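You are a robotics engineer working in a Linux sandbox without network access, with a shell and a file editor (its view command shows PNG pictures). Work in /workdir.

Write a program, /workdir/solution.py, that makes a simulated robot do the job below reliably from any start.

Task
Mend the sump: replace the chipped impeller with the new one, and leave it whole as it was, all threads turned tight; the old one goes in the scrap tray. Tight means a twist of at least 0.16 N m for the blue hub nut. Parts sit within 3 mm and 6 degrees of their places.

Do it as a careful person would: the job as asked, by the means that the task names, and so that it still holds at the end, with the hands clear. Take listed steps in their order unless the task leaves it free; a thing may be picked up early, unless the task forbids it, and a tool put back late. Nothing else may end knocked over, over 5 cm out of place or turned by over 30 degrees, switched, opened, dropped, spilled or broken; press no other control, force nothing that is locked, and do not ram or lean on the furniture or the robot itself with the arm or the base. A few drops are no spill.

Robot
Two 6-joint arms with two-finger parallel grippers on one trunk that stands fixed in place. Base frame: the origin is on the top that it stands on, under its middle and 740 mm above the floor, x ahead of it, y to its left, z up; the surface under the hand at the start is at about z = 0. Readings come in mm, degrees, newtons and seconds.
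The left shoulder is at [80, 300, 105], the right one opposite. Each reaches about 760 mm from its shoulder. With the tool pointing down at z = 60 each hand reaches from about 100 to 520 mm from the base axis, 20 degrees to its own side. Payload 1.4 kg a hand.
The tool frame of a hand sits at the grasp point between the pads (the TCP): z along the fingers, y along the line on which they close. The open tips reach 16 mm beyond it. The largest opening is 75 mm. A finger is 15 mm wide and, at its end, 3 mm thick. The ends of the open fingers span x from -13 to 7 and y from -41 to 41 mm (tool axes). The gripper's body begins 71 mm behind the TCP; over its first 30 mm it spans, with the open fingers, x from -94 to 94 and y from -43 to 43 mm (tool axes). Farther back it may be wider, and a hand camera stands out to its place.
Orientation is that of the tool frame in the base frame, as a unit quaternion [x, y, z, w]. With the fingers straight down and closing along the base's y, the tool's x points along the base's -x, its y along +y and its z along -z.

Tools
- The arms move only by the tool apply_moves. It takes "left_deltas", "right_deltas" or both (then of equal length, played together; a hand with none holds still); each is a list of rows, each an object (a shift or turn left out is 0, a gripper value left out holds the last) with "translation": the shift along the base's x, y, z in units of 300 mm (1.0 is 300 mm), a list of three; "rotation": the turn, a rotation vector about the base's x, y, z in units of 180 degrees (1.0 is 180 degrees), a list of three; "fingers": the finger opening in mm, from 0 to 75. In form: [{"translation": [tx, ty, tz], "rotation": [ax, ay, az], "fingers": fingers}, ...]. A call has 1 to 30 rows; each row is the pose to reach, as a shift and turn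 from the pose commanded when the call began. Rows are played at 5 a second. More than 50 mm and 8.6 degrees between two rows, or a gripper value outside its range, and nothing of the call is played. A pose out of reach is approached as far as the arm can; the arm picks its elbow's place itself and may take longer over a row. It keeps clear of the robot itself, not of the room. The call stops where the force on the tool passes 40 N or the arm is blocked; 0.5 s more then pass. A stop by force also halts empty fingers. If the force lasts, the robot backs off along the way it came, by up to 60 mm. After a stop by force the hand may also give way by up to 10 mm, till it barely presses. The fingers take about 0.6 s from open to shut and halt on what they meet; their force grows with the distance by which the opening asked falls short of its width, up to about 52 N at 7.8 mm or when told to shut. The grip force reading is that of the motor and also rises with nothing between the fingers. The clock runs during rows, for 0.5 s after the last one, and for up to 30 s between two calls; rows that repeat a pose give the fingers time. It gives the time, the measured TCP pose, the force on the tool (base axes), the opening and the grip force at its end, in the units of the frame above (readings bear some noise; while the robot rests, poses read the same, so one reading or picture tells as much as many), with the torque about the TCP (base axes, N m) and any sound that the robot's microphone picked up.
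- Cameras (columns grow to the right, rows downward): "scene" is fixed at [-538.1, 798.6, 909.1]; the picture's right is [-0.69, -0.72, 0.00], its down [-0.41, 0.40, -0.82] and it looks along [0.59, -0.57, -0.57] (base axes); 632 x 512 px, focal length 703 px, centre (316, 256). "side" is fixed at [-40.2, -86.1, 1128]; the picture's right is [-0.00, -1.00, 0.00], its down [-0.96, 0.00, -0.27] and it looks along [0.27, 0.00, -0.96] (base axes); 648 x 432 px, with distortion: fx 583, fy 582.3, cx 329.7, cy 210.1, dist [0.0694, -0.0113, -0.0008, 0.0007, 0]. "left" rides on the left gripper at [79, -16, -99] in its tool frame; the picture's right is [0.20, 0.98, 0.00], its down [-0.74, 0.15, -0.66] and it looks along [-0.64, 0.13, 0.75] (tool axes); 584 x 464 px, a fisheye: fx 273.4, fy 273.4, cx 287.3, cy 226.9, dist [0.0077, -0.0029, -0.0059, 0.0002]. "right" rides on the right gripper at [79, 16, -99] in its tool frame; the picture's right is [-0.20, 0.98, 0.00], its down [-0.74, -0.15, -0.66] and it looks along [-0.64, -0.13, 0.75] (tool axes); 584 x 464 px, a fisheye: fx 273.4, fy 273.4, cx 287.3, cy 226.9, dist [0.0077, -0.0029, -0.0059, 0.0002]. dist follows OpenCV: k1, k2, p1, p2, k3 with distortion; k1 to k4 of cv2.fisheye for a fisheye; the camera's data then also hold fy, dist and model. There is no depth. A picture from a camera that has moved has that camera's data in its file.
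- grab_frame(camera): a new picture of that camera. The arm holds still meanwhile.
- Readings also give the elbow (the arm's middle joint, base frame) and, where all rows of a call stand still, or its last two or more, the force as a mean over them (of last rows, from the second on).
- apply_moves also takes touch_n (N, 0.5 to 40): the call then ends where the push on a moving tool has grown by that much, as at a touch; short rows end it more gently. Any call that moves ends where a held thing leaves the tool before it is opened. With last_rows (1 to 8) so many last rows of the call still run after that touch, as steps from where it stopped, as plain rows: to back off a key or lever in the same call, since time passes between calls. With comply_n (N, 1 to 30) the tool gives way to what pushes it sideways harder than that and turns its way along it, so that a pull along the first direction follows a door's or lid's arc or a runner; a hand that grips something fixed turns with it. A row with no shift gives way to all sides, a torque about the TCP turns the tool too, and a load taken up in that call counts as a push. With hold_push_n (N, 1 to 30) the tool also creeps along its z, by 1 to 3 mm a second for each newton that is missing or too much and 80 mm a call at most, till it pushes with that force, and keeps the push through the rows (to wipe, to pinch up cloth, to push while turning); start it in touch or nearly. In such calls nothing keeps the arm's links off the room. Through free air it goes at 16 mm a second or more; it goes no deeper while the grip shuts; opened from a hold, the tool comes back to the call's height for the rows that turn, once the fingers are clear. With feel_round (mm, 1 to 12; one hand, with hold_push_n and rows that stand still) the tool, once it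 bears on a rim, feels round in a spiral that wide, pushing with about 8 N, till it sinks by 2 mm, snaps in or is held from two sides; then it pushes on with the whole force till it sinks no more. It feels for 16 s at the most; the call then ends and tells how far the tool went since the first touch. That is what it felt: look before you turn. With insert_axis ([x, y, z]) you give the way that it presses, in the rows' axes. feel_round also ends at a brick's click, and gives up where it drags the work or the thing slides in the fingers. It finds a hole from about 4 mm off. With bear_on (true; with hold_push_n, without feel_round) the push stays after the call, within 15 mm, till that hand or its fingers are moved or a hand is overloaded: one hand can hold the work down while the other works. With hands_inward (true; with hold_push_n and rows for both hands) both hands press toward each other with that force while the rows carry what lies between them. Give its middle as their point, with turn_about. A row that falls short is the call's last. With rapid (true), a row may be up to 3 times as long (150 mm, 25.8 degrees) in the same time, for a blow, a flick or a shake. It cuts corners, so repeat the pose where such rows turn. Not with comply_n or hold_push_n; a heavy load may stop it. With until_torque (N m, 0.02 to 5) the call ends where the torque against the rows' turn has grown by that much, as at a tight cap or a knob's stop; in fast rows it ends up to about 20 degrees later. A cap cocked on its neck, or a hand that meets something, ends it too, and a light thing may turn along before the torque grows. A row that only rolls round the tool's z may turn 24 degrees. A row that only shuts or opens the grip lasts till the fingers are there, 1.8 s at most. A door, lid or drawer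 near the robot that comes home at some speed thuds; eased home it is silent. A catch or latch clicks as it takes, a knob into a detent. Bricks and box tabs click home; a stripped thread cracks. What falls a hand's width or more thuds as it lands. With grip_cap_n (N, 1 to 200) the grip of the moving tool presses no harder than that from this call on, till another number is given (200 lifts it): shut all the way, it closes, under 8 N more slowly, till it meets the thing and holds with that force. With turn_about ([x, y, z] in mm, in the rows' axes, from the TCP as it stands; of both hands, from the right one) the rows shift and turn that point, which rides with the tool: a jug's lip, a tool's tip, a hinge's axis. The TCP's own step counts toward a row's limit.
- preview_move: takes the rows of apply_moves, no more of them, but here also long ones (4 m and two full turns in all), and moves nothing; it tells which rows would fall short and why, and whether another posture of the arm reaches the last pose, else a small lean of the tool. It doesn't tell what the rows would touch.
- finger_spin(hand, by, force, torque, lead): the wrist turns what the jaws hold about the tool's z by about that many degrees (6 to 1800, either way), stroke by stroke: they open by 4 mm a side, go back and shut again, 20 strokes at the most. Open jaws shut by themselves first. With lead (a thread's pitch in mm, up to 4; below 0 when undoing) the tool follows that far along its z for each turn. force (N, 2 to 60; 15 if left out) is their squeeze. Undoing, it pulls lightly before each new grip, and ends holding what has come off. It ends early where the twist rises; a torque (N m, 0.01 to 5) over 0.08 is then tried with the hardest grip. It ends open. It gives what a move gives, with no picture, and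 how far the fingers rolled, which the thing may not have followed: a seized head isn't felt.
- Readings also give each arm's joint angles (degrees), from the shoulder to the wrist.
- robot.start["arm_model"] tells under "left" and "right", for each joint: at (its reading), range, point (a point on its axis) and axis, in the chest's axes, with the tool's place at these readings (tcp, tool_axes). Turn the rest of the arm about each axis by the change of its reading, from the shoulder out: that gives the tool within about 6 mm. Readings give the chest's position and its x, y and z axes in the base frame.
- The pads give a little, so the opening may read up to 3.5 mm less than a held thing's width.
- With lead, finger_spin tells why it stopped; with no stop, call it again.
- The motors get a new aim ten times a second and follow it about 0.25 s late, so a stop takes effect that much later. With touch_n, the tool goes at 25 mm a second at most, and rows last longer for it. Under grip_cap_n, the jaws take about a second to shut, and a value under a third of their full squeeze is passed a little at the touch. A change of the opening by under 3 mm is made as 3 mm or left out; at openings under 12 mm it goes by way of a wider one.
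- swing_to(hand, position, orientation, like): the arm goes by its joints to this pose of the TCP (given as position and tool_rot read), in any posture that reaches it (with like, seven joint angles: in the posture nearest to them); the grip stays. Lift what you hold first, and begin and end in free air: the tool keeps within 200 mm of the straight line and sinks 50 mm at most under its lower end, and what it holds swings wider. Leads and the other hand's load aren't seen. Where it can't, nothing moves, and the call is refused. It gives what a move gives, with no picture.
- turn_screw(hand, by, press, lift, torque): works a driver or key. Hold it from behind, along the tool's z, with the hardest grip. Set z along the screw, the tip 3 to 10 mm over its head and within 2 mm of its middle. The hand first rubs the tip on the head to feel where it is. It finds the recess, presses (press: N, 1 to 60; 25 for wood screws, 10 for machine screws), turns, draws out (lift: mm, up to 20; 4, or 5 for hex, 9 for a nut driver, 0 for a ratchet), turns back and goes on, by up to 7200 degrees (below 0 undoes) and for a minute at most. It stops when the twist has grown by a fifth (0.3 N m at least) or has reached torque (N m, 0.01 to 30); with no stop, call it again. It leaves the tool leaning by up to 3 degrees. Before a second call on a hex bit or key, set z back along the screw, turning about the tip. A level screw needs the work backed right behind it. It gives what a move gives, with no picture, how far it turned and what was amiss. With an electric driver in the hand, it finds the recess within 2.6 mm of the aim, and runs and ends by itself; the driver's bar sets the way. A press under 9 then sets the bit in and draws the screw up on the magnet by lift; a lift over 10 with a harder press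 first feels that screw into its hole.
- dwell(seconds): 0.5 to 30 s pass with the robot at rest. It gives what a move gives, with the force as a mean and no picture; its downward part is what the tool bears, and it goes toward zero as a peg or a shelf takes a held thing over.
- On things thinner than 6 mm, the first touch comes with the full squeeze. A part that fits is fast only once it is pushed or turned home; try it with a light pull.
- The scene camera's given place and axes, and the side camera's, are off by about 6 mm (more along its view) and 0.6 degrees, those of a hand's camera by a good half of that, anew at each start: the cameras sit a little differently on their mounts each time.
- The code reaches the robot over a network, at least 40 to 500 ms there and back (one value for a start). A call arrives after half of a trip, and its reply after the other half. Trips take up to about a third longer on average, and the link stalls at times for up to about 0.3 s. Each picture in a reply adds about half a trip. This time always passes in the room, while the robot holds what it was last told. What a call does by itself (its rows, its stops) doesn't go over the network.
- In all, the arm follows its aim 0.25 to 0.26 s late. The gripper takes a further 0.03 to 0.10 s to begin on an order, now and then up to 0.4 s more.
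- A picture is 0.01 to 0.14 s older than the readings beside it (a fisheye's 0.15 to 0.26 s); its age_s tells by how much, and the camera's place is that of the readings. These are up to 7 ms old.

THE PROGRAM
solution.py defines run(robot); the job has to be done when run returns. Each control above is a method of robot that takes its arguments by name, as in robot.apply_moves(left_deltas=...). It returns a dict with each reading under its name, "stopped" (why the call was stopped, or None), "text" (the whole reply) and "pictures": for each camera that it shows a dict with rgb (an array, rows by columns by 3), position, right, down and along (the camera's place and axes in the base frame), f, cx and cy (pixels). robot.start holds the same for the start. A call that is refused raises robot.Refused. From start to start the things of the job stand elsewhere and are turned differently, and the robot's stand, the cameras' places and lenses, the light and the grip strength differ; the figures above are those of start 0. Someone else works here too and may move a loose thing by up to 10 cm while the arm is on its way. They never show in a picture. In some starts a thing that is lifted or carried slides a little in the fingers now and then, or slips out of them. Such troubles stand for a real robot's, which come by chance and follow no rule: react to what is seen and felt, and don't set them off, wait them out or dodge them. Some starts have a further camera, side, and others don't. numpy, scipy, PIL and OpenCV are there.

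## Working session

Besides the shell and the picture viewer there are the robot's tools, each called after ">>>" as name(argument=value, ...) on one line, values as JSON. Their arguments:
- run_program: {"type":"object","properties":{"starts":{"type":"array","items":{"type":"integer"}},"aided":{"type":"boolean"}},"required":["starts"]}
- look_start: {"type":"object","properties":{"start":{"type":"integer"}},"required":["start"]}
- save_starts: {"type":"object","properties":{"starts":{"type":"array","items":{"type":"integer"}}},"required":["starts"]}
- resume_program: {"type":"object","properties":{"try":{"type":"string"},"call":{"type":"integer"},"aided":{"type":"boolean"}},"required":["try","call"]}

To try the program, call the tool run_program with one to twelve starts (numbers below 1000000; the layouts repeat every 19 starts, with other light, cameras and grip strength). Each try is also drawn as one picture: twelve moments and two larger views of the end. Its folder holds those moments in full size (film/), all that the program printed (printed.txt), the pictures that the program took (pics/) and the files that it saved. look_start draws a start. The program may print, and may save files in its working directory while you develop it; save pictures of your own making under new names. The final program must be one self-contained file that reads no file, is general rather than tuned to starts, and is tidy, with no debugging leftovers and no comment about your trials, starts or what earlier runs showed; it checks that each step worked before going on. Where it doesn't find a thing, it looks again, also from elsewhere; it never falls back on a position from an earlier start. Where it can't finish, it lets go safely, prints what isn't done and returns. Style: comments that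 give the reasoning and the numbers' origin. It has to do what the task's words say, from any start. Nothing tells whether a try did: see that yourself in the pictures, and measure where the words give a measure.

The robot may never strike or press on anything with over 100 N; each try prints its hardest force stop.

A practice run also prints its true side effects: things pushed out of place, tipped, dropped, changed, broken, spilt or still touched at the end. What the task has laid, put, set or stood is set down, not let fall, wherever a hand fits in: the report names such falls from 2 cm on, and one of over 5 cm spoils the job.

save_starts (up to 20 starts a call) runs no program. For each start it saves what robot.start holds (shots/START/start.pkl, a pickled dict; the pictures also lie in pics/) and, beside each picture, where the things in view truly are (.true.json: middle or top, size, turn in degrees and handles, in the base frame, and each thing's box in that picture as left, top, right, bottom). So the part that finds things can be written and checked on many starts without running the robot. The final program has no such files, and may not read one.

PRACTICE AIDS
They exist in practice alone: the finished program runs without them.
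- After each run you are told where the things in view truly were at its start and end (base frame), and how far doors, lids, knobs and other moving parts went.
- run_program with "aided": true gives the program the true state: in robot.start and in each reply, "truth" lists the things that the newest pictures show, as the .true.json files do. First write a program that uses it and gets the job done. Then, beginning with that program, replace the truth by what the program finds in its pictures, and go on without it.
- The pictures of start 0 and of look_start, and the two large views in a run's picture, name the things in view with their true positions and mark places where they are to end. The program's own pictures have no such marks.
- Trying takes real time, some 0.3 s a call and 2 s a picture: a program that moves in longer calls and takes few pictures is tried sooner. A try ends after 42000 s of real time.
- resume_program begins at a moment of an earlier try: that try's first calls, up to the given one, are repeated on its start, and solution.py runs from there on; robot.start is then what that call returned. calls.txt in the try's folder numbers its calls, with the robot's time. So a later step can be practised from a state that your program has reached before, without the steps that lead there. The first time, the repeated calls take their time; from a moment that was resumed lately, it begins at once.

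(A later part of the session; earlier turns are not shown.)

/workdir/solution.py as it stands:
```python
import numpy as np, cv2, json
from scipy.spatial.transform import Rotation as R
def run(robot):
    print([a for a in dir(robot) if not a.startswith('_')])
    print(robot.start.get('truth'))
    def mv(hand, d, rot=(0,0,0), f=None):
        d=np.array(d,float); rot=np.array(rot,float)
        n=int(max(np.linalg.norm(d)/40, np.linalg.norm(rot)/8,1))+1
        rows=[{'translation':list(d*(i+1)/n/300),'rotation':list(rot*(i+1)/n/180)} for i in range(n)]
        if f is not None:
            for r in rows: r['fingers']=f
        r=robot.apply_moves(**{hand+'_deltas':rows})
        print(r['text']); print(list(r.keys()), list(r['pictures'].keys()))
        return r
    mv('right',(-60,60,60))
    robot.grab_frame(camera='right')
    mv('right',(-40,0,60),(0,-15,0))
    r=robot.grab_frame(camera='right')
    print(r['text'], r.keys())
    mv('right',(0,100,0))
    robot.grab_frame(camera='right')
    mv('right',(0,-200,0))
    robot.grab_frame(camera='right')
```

View /tmp/m1.png

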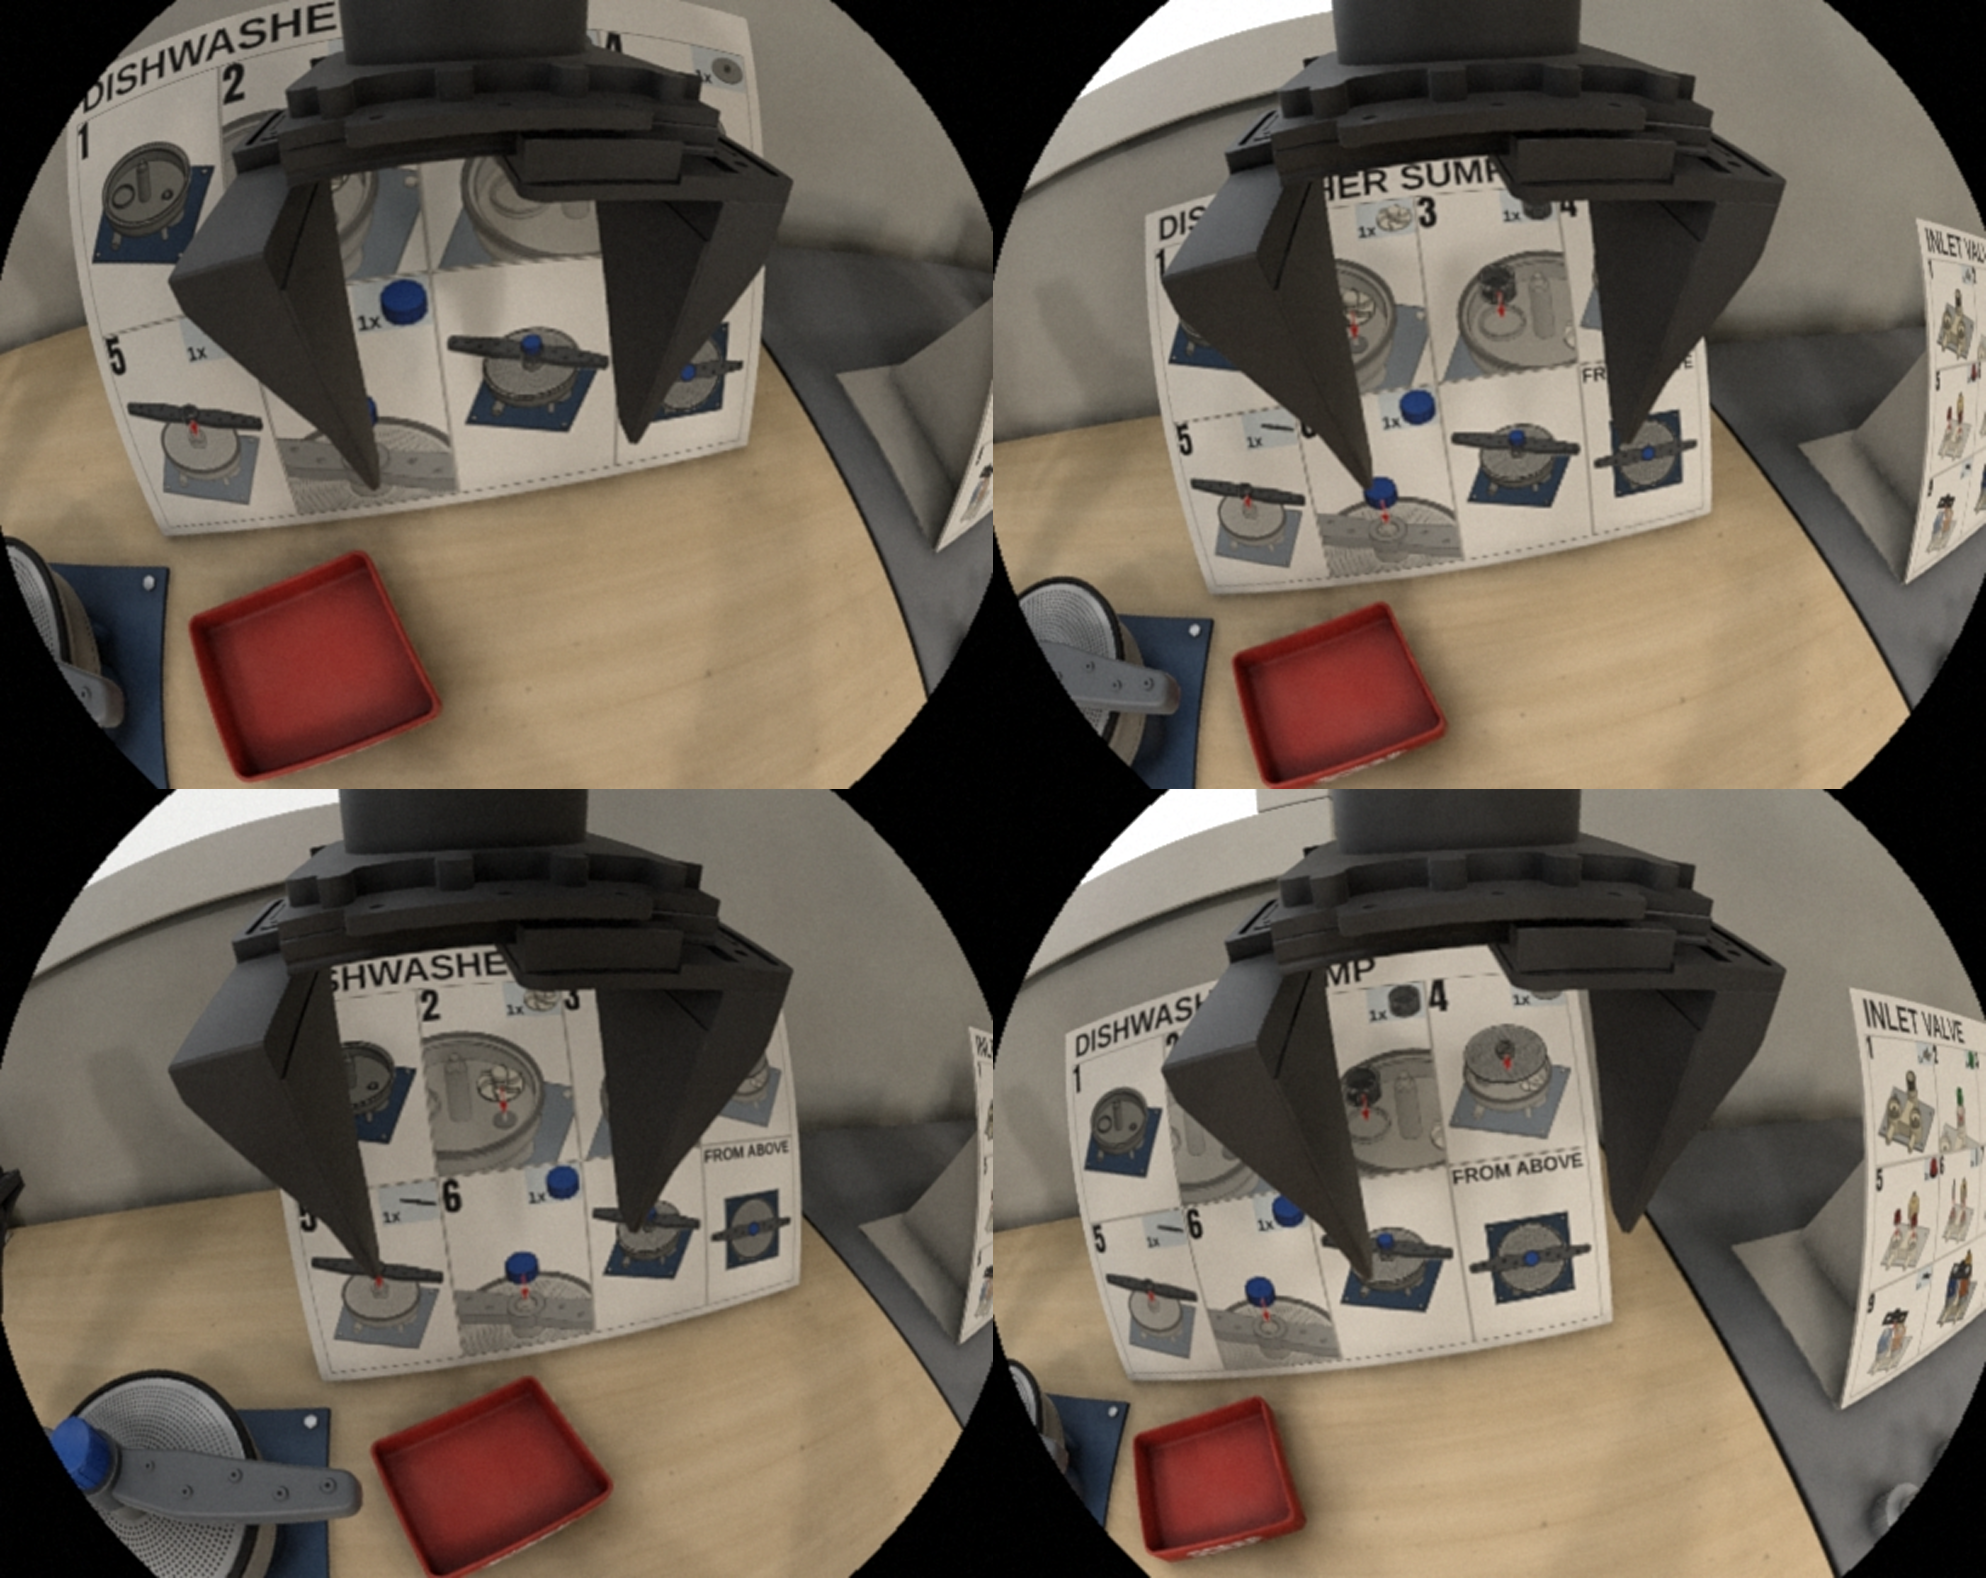

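```bash
mkdir -p /workdir/dev; cd /workdir/dev; cat > kin.py <<'E'
import numpy as np, cv2
from scipy.spatial.transform import Rotation as Rot
def rotv(v):
    return cv2.Rodrigues(np.asarray(v,float).reshape(3,1))[0]
def logr(M):
    return Rot.from_matrix(M).as_rotvec()
def rz(deg): return rotv([0,0,np.radians(deg)])
DOWN=np.diag([-1.,1,-1])
J=[0,1,3,4,5,6]
class Chain:
    def __init__(s,start,hand):
        m=start['arm_model'][hand]
        c=np.array(start['chest position'],float); A=np.array(start['chest axes'],float).T
        s.at=np.array(m['at'])[J]; s.rng=np.array(m['range'])[J]
        s.pt=np.array(m['point'])[J]@A.T+c; s.ax=np.array(m['axis'])[J]@A.T
        s.ax/=np.linalg.norm(s.ax,axis=1)[:,None]
        s.tcp=A@np.array(m['tcp'])+c
        u,_,vt=np.linalg.svd(A@np.array(m['tool_axes']).T); s.R0=u@vt
    def fk(s,q,jac=False):
        R=np.eye(3); t=np.zeros(3); ax=[]; pt=[]
        for i in range(6):
            ax.append(R@s.ax[i]); pt.append(R@s.pt[i]+t)
            Q=rotv(s.ax[i]*np.radians(q[i]-s.at[i]))
            t=t+R@(s.pt[i]-Q@s.pt[i]); R=R@Q
        p=R@s.tcp+t
        if not jac: return p,R@s.R0
        ax=np.array(ax); pt=np.array(pt)
        return p,R@s.R0,np.vstack([np.cross(ax,p-pt).T,ax.T])*np.pi/180
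    def ik(s,p,R,q=None):
        if q is None:
            q=s.at.copy(); d=p-s.pt[0]
            az=np.degrees(np.arctan2(d[1],d[0]))
            q[0]=az*s.ax[0][2]
            yaw=np.degrees(np.arctan2(-R[1,0],-R[0,0]))
            q[5]=((yaw-az+180)%360-180)*np.sign(s.ax[5][2])
        q=np.array(q,float)
        for _ in range(40):
            a,B,Jm=s.fk(q,True)
            e=np.r_[p-a,logr(R@B.T)*200]; Jm[3:]*=200
            if np.abs(e).max()<0.02: return q
            dq=np.linalg.solve(Jm.T@Jm+0.01*np.eye(6),Jm.T@e)
            q+=dq*min(1,20/np.abs(dq).max())
        return None
    def margin(s,q):
        return -99 if q is None else min((q-s.rng[:,0]).min(),(s.rng[:,1]-q).min())
E
cat > /tmp/a.py <<'E'
import sys; sys.path.insert(0,'/workdir/dev')
from kin import *
import pickle
st=pickle.load(open('/workdir/shots/0/start.pkl','rb'))
c=Chain(st,'right')
print(c.fk([29.2, 5.8, 74.2, 87.5, 96.1, 28.4])[0],[313.6, -154.6, 225.2])
print('max z for tool down; rows r, cols roll rel')
rolls=[-115,-90,-60,-30,0,30,60,90,115]
for tilt in [0,5,10,15,20,30]:
  print('tilt',tilt,rolls)
  for r in [260,300,340,370,400]:
    out=[]
    for roll in rolls:
        R=rotv([0,-np.radians(tilt),0])@rz(roll)@DOWN
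        best=None
        for z in range(60,320,4):
            q=c.ik(np.array([60+r,-300,z]),R)
            if c.margin(q)>=0: best=z
        out.append(best)
    print(r,out)
E
python3 /tmp/a.py
```

```text
[ 313.24998869 -154.41884559  224.9176397 ] [313.6, -154.6, 225.2]
max z for tool down; rows r, cols roll rel
tilt 0 [-115, -90, -60, -30, 0, 30, 60, 90, 115]
260 [176, 176, 176, 176, 176, 176, 176, 176, 176]
300 [176, 176, 172, 168, 168, 168, 172, 176, 176]
340 [172, 168, 160, 152, 152, 152, 160, 168, 172]
370 [164, 156, 144, 136, 132, 136, 144, 156, 164]
400 [152, 140, 128, 116, 108, 116, 128, 140, 152]
tilt 5 [-115, -90, -60, -30, 0, 30, 60, 90, 115]
260 [200, 200, 200, 196, 196, 196, 200, 200, 200]
300 [200, 200, 196, 192, 188, 192, 196, 200, 200]
340 [200, 192, 184, 180, 176, 180, 184, 192, 200]
370 [192, 184, 172, 164, 160, 164, 172, 184, 192]
400 [180, 172, 156, 144, 140, 144, 156, 172, 180]
tilt 10 [-115, -90, -60, -30, 0, 30, 60, 90, 115]
260 [220, 220, 220, 216, 216, 216, 220, 220, 220]
300 [228, 224, 220, 212, 212, 212, 220, 224, 228]
340 [224, 220, 212, 204, 200, 204, 212, 220, 224]
370 [220, 212, 200, 192, 188, 192, 200, 212, 220]
400 [212, 200, 188, 176, 172, 176, 188, 200, 212]
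tilt 15 [-115, -90, -60, -30, 0, 30, 60, 90, 115]
260 [244, 244, 240, 240, 236, 240, 240, 244, 244]
300 [252, 248, 240, 236, 236, 236, 240, 248, 252]
340 [252, 244, 236, 228, 228, 228, 236, 244, 252]
370 [248, 240, 228, 220, 216, 220, 228, 240, 248]
400 [240, 232, 216, 204, 200, 204, 216, 232, 240]
tilt 20 [-115, -90, -60, -30, 0, 30, 60, 90, 115]
260 [268, 268, 264, 260, 260, 260, 264, 268, 268]
300 [276, 272, 264, 260, 256, 260, 264, 272, 276]
340 [280, 272, 260, 252, 252, 252, 260, 272, 280]
370 [276, 268, 256, 244, 240, 244, 256, 268, 276]
400 [272, 260, 244, 232, 228, 232, 244, 260, 272]
tilt 30 [-115, -90, -60, -30, 0, 30, 60, 90, 115]
260 [316, 316, 308, 304, 304, 304, 308, 316, 316]
300 [316, 316, 316, 308, 304, 308, 316, 316, 316]
340 [316, 316, 312, 304, 300, 304, 312, 316, 316]
370 [316, 316, 308, 296, 292, 296, 308, 316, 316]
400 [316, 316, 300, 284, 280, 284, 300, 316, 316]
```

```bash
cd /workdir/dev; cat > x_lib.py <<'E'
import json,pickle
class Hand:
    def __init__(s,robot,name,last):
        s.robot=robot; s.name=name; s.chain=Chain(robot.start,name) if 'arm_model' in robot.start else None; s.last=last; s.n=0
    @property
    def p(s): return np.array(s.last[0][s.name+'_position'],float)
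    @property
    def R(s): return Rot.from_quat(s.last[0][s.name+'_tool_rot']).as_matrix()
    @property
    def q(s): return np.array(s.last[0][s.name+'_joint angles'])[J]
    def show(s,tag=''):
        r=s.last[0]; n=s.name
        extra=[l for l in r['text'].split('\n') if not (l.startswith('left_') or l.startswith('right_') or l.startswith('chest') or l.startswith('t:') or 'joints allow' in l)]
        print(tag,'t',r['t'],'p',r[n+'_position'],'z',np.round(s.R[:,2],3),'F',r[n+'_wrist_force'],'T',r[n+'_torque'],'w',r[n+'_grip_width'],r[n+'_finger_force'],'q',s.q,r['stopped'],extra)
    def rows(s,d,w,f=None,step=40,dstep=8,hold=0):
        d=np.array(d,float); w=np.array(w,float)
        n=int(max(np.linalg.norm(d)/step,np.degrees(np.linalg.norm(w))/dstep))+1
        rows=[{'translation':list(d*min(i+1,n)/n/300),'rotation':list(w*min(i+1,n)/n/np.pi)} for i in range(n+hold)]
        if f is not None:
            for r in rows: r['fingers']=f
        return rows
    def rel(s,d,w=(0,0,0),f=None,step=40,dstep=8,hold=0,tag='rel',**kw):
        s.last[0]=s.robot.apply_moves(**{s.name+'_deltas':s.rows(d,w,f,step,dstep,hold)},**kw); s.show(tag)
        return s.last[0]
    def to(s,p,R,tag='to',**kw):
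        return s.rel(np.array(p)-s.p,logr(R@s.R.T),tag=tag,**kw)
    def snap(s,tag=''):
        s.last[0]=s.robot.dwell(seconds=0.5)
        r=s.robot.grab_frame(camera=s.name)
        pic=r['pictures'][s.name]
        s.n+=1
        pickle.dump(dict(pic=pic,p=s.p,R=s.R,q=s.q,truth=r.get('truth'),w=s.last[0][s.name+'_grip_width']),open(f'snap_{s.name}_{s.n:02d}{tag}.pkl','wb'))
        return pic
def pose(az,tilt,roll=0):
    return rz(az)@rotv([0,-np.radians(tilt),0])@rz(roll)@DOWN
def truth(r,name):
    for t in r.get('truth') or []:
        if t['name']==name and 'centre' in t: return t
E
cat > mk.sh <<'E'
#!/bin/bash
cd /workdir/dev; cat "$@" > /workdir/solution.py
E
chmod +x mk.sh
cat > e1.py <<'E'
def run(robot):
    last=[robot.start]; L=Hand(robot,'left',last)
    c=np.array(truth(robot.start,'blue hub nut')['centre']); d=c[:2]-[60,300]; az=np.degrees(np.arctan2(d[1],d[0])); u=np.r_[d/np.linalg.norm(d),0]
    L.to([340,280,200],pose(0,15))
    for back,z,tilt,roll in [(100,200,12,0),(50,180,10,0),(0,165,8,0),(0,165,8,-50),(0,165,8,50),(0,165,8,100),(0,165,8,-100)]:
        p=c-u*back; p[2]=z
        L.to(p,pose(az,tilt,roll)); L.snap()
    L.to([c[0],c[1],200],pose(az,15,0))
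    i=np.array(truth(robot.start,'new impeller')['centre']); d=i[:2]-[60,300]; az=np.degrees(np.arctan2(d[1],d[0]))
    L.to([200,160,160],pose(-45,5,0))
    for z in [120,70,45]:
        L.to([i[0],i[1],z],pose(az,0,20)); L.snap()
    L.to([i[0],i[1],45],pose(az,0,70)); L.snap()
E
./mk.sh kin.py x_lib.py e1.py
```

```text
(no output)
```

>>> run_program(starts=[0], aided=true)

```text
start 0: the program ran to its end; ended at 39 s after 36 calls; force stops 0; side effects: none; picture: runs/003_start0/film.png
truly, at the start (base frame, mm): new impeller middle [83.0, 150.0, 11.0], turned 133.0 degrees; filter screen middle [283.0, 60.0, 83.0], turned -90.0 degrees; spare spray arm middle [283.0, 60.0, 104.0], turned -90.0 degrees; blue hub nut middle [283.0, 60.0, 125.0], turned -90.0 degrees; scrap tray top [314.0, -146.0, 4.0], turned 109.0 degrees; sump leaflet middle [506.0, -240.0, 133.0], turned -89.0 degrees; white key cap middle [348.0, 450.0, 14.0], turned -95.0 degrees; scrap tray middle [314.0, -146.0, 13.0], turned -71.0 degrees; purple key cap middle [348.0, 510.0, 14.0], turned -85.0 degrees; panel fascia middle [233.0, 475.0, 21.0], turned -92.0 degrees; thumb nut middle [418.0, 540.0, 8.0], turned -90.0 degrees; red key cap middle [348.0, 570.0, 14.0], turned -100.0 degrees; thumb nut middle [418.0, 610.0, 8.0], turned -90.0 degrees; green key cap middle [348.0, 630.0, 14.0], turned -80.0 degrees; grey bonnet middle [173.0, -600.0, 30.0], turned -90.0 degrees
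truly, at the end (base frame, mm): new impeller middle [83.0, 150.0, 11.0], turned 133.0 degrees; filter screen middle [283.0, 60.0, 83.0], turned -90.0 degrees; spare spray arm middle [283.0, 60.0, 104.0], turned -90.0 degrees; blue hub nut middle [283.0, 60.0, 125.0], turned -90.0 degrees; scrap tray top [314.0, -146.0, 4.0], turned 109.0 degrees; sump leaflet middle [506.0, -240.0, 133.0], turned -89.0 degrees; scrap tray middle [314.0, -146.0, 13.0], turned -71.0 degrees; panel fascia middle [233.0, 475.0, 21.0], turned -92.0 degrees; grey bonnet middle [173.0, -600.0, 30.0], turned -90.0 degrees; white key cap middle [348.0, 450.0, 14.0], turned -95.0 degrees; purple key cap middle [348.0, 510.0, 14.0], turned -85.0 degrees
to t 1.3 p [339.9, 281.0, 200.7] z [ 0.256 -0.006 -0.967] F [3.8, 0.5, 1.0] T [-0.05, -0.08, -0.06] w 74.9 0.0 q [ 3.7  0.2 86.2 78.8 90.6  3.4] None []
to t 3.1 p [215.2, 133.4, 200.6] z [ 0.154 -0.151 -0.977] F [-2.0, 2.4, -4.0] T [-0.12, -0.02, -0.02] w 74.9 0.1 q [47.3 -8.8 94.3 82.1 90.6  0.6] None []
to t 5.4 p [247.5, 97.9, 180.6] z [ 0.112 -0.123 -0.986] F [-3.7, 2.9, -3.4] T [0.0, 0.02, 0.01] w 74.9 0.1 q [47.1  2.8 88.  79.6 89.9  0. ] None []
to t 7.8 p [282.6, 59.9, 163.4] z [ 0.097 -0.106 -0.99 ] F [-3.9, 4.1, -3.1] T [0.03, -0.01, -0.04] w 74.9 0.0 q [47.2 15.  77.9 78.8 90.  -0.1] None []
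to t 11.2 p [285.7, 57.8, 164.0] z [ 0.086 -0.097 -0.992] F [2.9, -2.4, 1.4] T [0.01, 0.01, 0.04] w 74.9 0.0 q [ 52.6  13.4  80.2  78.8  90.5 -44. ] None []
to t 15.8 p [281.7, 59.6, 165.4] z [ 0.093 -0.09  -0.992] F [3.9, -5.8, 3.6] T [0.13, 0.01, -0.05] w 74.9 0.0 q [41.8 12.6 80.9 79.  89.6 43.8] None []
to t 19.2 p [282.5, 59.7, 164.7] z [ 0.096 -0.095 -0.991] F [1.9, -1.5, 2.2] T [-0.02, 0.03, -0.04] w 74.9 0.0 q [39.1  4.5 91.5 76.3 89.3 92. ] None []
to t 21.9 p [284.0, 60.5, 165.0] z [ 0.1   -0.099 -0.99 ] F [0.0, 0.3, -1.3] T [-0.01, 0.01, -0.02] w 74.9 0.1 q [ 39.7   0.4  96.5  75.2  89.3 117.3] None ['left hand out of reach, approached as far as the arm can: row 4 (row 4: joint 6 at its end (1 is at the shoulder); short by 1.0 mm and 6.0 degrees)']
to t 27.1 p [284.0, 61.6, 200.9] z [ 0.18  -0.189 -0.965] F [3.3, -2.2, 2.6] T [0.01, 0.07, 0.04] w 74.9 0.1 q [46.7 10.4 74.9 79.6 90.   0.5] None []
to t 28.6 p [199.8, 157.4, 160.8] z [ 0.062 -0.063 -0.996] F [0.0, 1.3, -0.7] T [-0.04, -0.01, 0.0] w 74.9 0.1 q [ 4.560e+01 -1.020e+01  1.051e+02  8.010e+01  9.000e+01 -1.000e-01] None []
to t 30.0 p [82.8, 152.1, 120.1] z [-0.005  0.003 -1.   ] F [1.9, -4.0, 2.5] T [0.07, 0.01, 0.01] w 74.9 0.0 q [ 76.5 -17.6 120.5  77.3  89.7  15.4] None []
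to t 32.3 p [82.0, 147.9, 71.2] z [-0.001 -0.009 -1.   ] F [0.2, 0.2, 1.6] T [0.05, 0.05, 0.04] w 74.9 0.1 q [ 77.1 -16.4 130.8  65.1  89.8  15.9] None []
to t 34.5 p [82.2, 149.3, 45.7] z [-0.004  0.    -1.   ] F [-1.1, -1.0, 1.5] T [0.09, 0.01, 0.01] w 74.9 0.1 q [ 77.  -14.5 135.5  59.1  89.8  15.4] None []
to t 37.9 p [84.9, 150.0, 43.3] z [ 0.  0. -1.] F [-0.1, -1.4, 0.2] T [-0.06, -0.01, -0.03] w 74.9 0.0 q [ 67.6 -19.  139.2  59.8  90.1  51. ] None ["left hand out of reach, approached as far as the arm can: row 7 (row 7: the arm would meet the robot's body; short by 0.0 mm and 4.0 degrees)"]
```

```bash
cd /workdir; ls runs/003_start0; cat > dev/mont.py <<'E'
import cv2,numpy as np,sys,pickle
def load(f):
    if f.endswith('.pkl'): return pickle.load(open(f,'rb'))['pic']['rgb'][...,::-1].copy()
    return cv2.imread(f)
if __name__=='__main__':
    cols=int(sys.argv[1]); sc=float(sys.argv[2]); fs=sys.argv[3:]
    crop=None
    if ',' in fs[0]: crop=[int(x) for x in fs[0].split(',')]; fs=fs[1:]
    ims=[load(f) for f in fs]
    if crop: ims=[i[crop[1]:crop[3],crop[0]:crop[2]] for i in ims]
    h,w=ims[0].shape[:2]
    ims=[cv2.resize(i,(int(w*sc),int(h*sc)),interpolation=cv2.INTER_CUBIC if sc>1 else cv2.INTER_AREA) for i in ims]
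    for i,f in zip(ims,fs): cv2.putText(i,f.split('/')[-1][:-4],(3,12),0,0.45,(0,255,255),1)
    while len(ims)%cols: ims.append(ims[0]*0)
    cv2.imwrite('/tmp/m.png',np.vstack([np.hstack(ims[i:i+cols]) for i in range(0,len(ims),cols)]))
E
python3 dev/mont.py 3 1.1 runs/003_start0/snap_left_0[1-6].pkl
```

```text
calls.txt
film
film.png
pics
printed.txt
snap_left_01.pkl
snap_left_02.pkl
snap_left_03.pkl
snap_left_04.pkl
snap_left_05.pkl
snap_left_06.pkl
snap_left_07.pkl
snap_left_08.pkl
snap_left_09.pkl
snap_left_10.pkl
snap_left_11.pkl
solution.py
```

View /tmp/m.png

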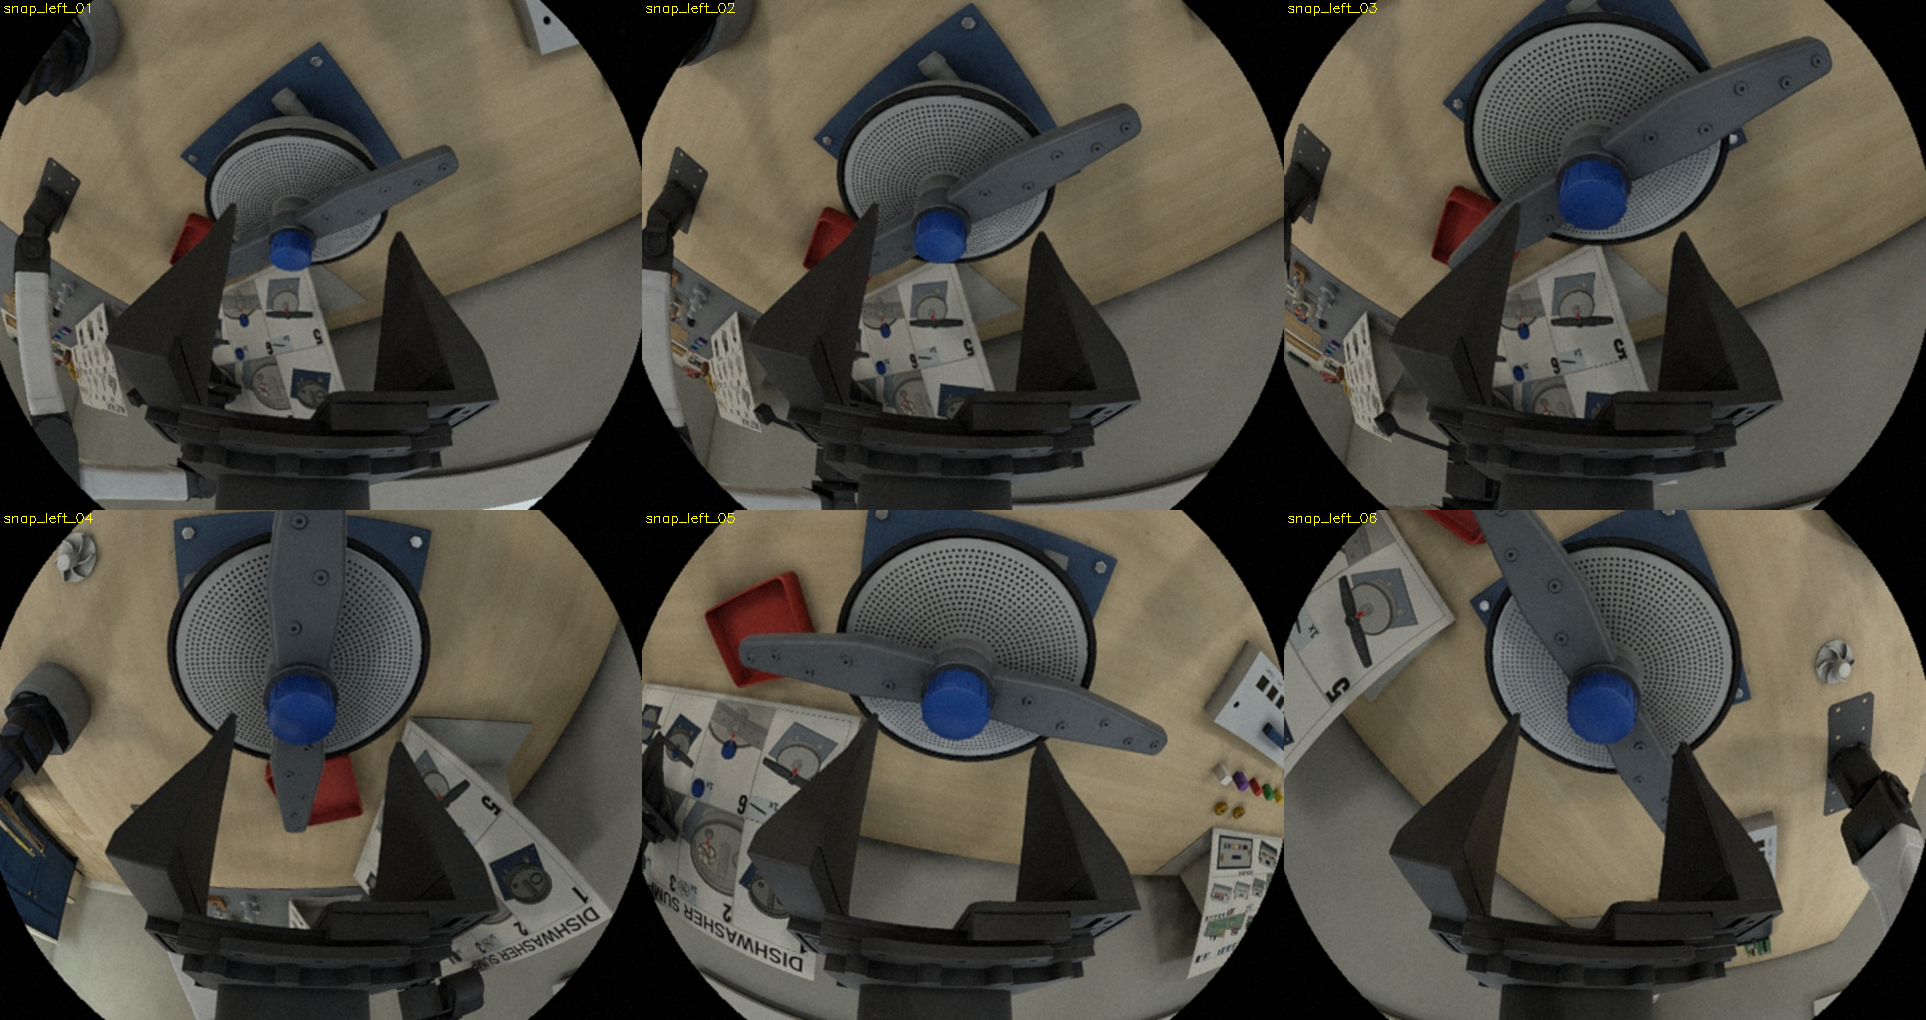

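```bash
cd /workdir; python3 - <<'E'
import sys; sys.path.insert(0,'dev')
from mont import *
def c(n,x,y,h=60,d='runs/003_start0'):
    im=load(f'{d}/snap_left_{n:02d}.pkl')[y-h:y+h,x-h:x+h]
    im=(255*(im/255.)**0.7).astype(np.uint8)
    return cv2.resize(im,(480,480),interpolation=cv2.INTER_CUBIC)
cv2.imwrite('/tmp/m.png',np.vstack([np.hstack([c(1,265,210,45),c(2,270,195,50),c(4,275,170)]),np.hstack([c(9,280,150),c(10,285,180),c(11,285,180)])]))
E
```

```text
(no output)
```

View /tmp/m.png

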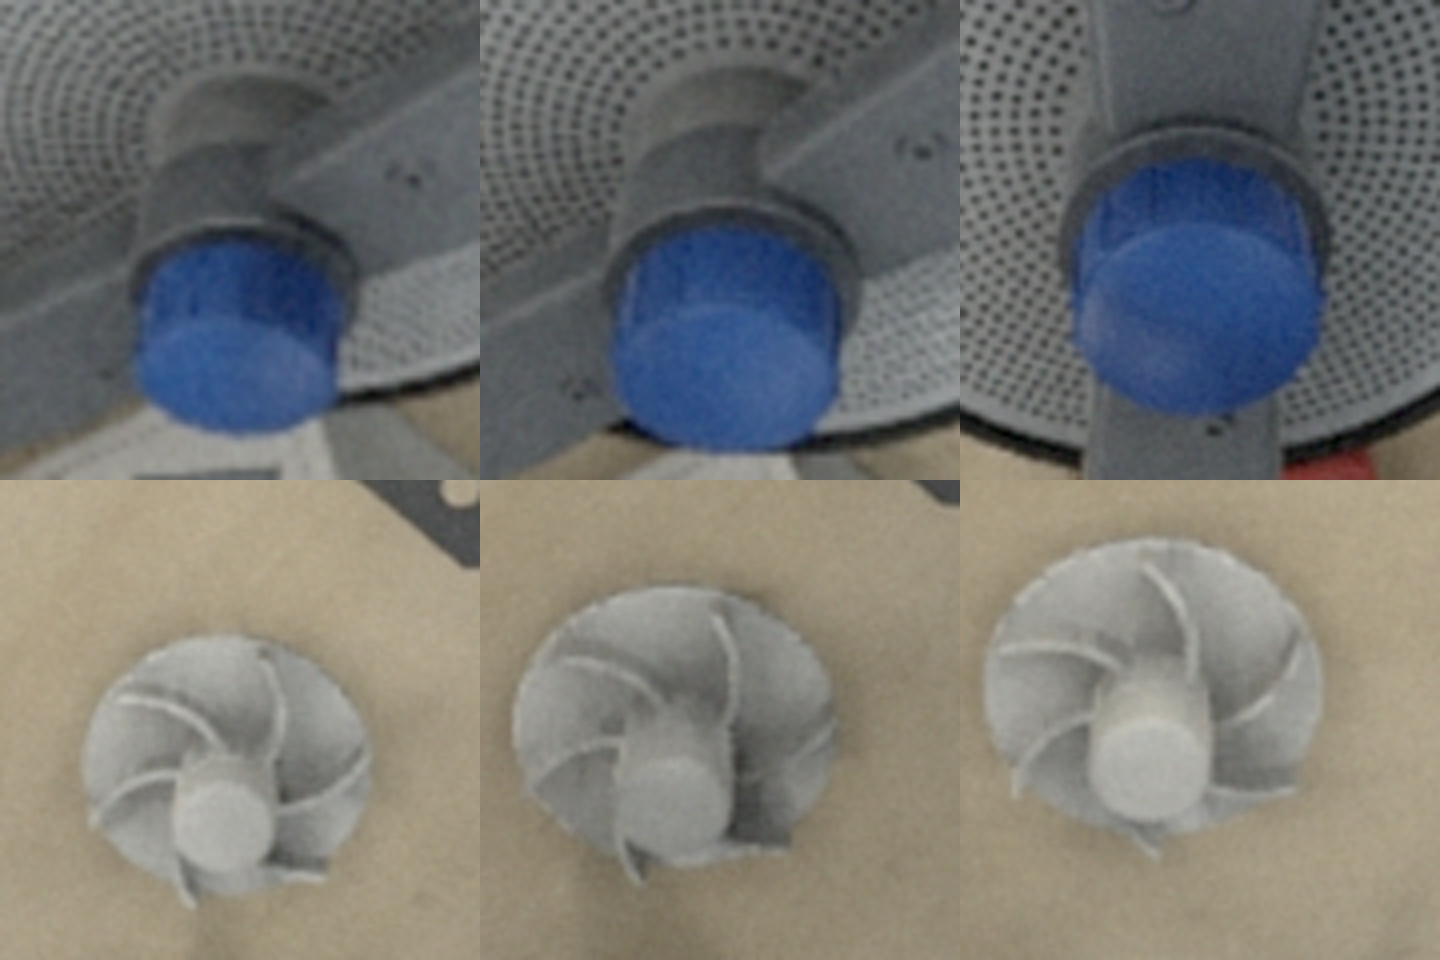

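```bash
cd /workdir/dev; cat > cam.py <<'E'
class Cam:
    def __init__(s,pic):
        s.rgb=np.asarray(pic['rgb']); s.c=np.array(pic['position'],float)
        u,_,vt=np.linalg.svd(np.array([pic['right'],pic['down'],pic['along']],float).T); s.R=u@vt
        s.f=np.array([pic['f'],pic.get('fy',pic['f'])]); s.o=np.array([pic['cx'],pic['cy']])
        s.k=np.array(pic.get('dist',[0]*5),float); s.fish=pic.get('model')=='fisheye'
    def pix(s,X):
        x,y,z=X[...,0],X[...,1],X[...,2]; k=s.k
        if s.fish:
            r=np.hypot(x,y)+1e-9; t=np.arctan2(r,z); t2=np.minimum(t*t,2.0)
            g=t*(1+t2*(k[0]+t2*(k[1]+t2*(k[2]+t2*k[3]))))/r
            u,v=x*g,y*g
        else:
            z=np.maximum(z,1); x,y=x/z,y/z; r2=np.minimum(x*x+y*y,2.0); g=1+r2*(k[0]+r2*(k[1]+r2*k[4]))
            u=x*g+2*k[2]*x*y+k[3]*(r2+2*x*x); v=y*g+k[2]*(r2+2*y*y)+2*k[3]*x*y
        return np.stack([u,v],-1)*s.f+s.o
    def proj(s,P): return s.pix((np.asarray(P,float)-s.c)@s.R)
    def ray(s,uv):
        uv=np.asarray(uv,float).reshape(-1,1,2); K=np.array([[s.f[0],0,s.o[0]],[0,s.f[1],s.o[1]],[0,0,1]])
        n=(cv2.fisheye.undistortPoints(uv,K,s.k[:4]) if s.fish else cv2.undistortPoints(uv,K,s.k)).reshape(-1,2)
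        d=np.c_[n,np.ones(len(n))]; return d/np.linalg.norm(d,axis=1)[:,None]@s.R.T
    def on(s,uv,z):
        d=s.ray(uv); return s.c+d*((z-s.c[2])/d[:,2])[:,None]
def circ(c,r,z,n=90):
    a=np.arange(n)*2*np.pi/n
    return np.c_[c[0]+r*np.cos(a),c[1]+r*np.sin(a),np.full(n,z)]
E
cat kin.py cam.py > dl.py
cat > /tmp/a.py <<'E'
import sys; sys.path.insert(0,'/workdir/dev')
from dl import *
import pickle
ims=[]
for n in range(1,7):
    d=pickle.load(open(f'/workdir/runs/003_start0/snap_left_{n:02d}.pkl','rb'))
    cam=Cam(d['pic']); im=cam.rgb[...,::-1].copy()
    print(n,np.round(d['R'].T@(cam.c-d['p']),1))
    c=(283,60)
    for P in [circ(c,82,75),circ(c,17,135),circ(c,17,115),np.array([[c[0]+a,c[1]+b,4] for a in(-88,88) for b in (-88,88)])]:
        for u in cam.proj(P): cv2.circle(im,(int(u[0]*8),int(u[1]*8)),6,(0,0,255),-1,cv2.LINE_AA,3)
    ims.append(im[:300])
print(np.round(d['R'].T@cam.R,4))
cv2.imwrite('/tmp/m.png',np.vstack([np.hstack(ims[:3]),np.hstack(ims[3:])]))
E
python3 /tmp/a.py
```

```text
1 [ 78.9 -15.6 -99.2]
2 [ 78.9 -15.5 -99.6]
3 [ 79.1 -15.5 -99.2]
4 [ 79.4 -16.1 -99.1]
5 [ 78.8 -15.8 -99.2]
6 [ 78.5 -16.3 -99.4]
[[ 0.2033 -0.7388 -0.6426]
 [ 0.9791  0.1542  0.1325]
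 [ 0.0012 -0.6561  0.7547]]
```

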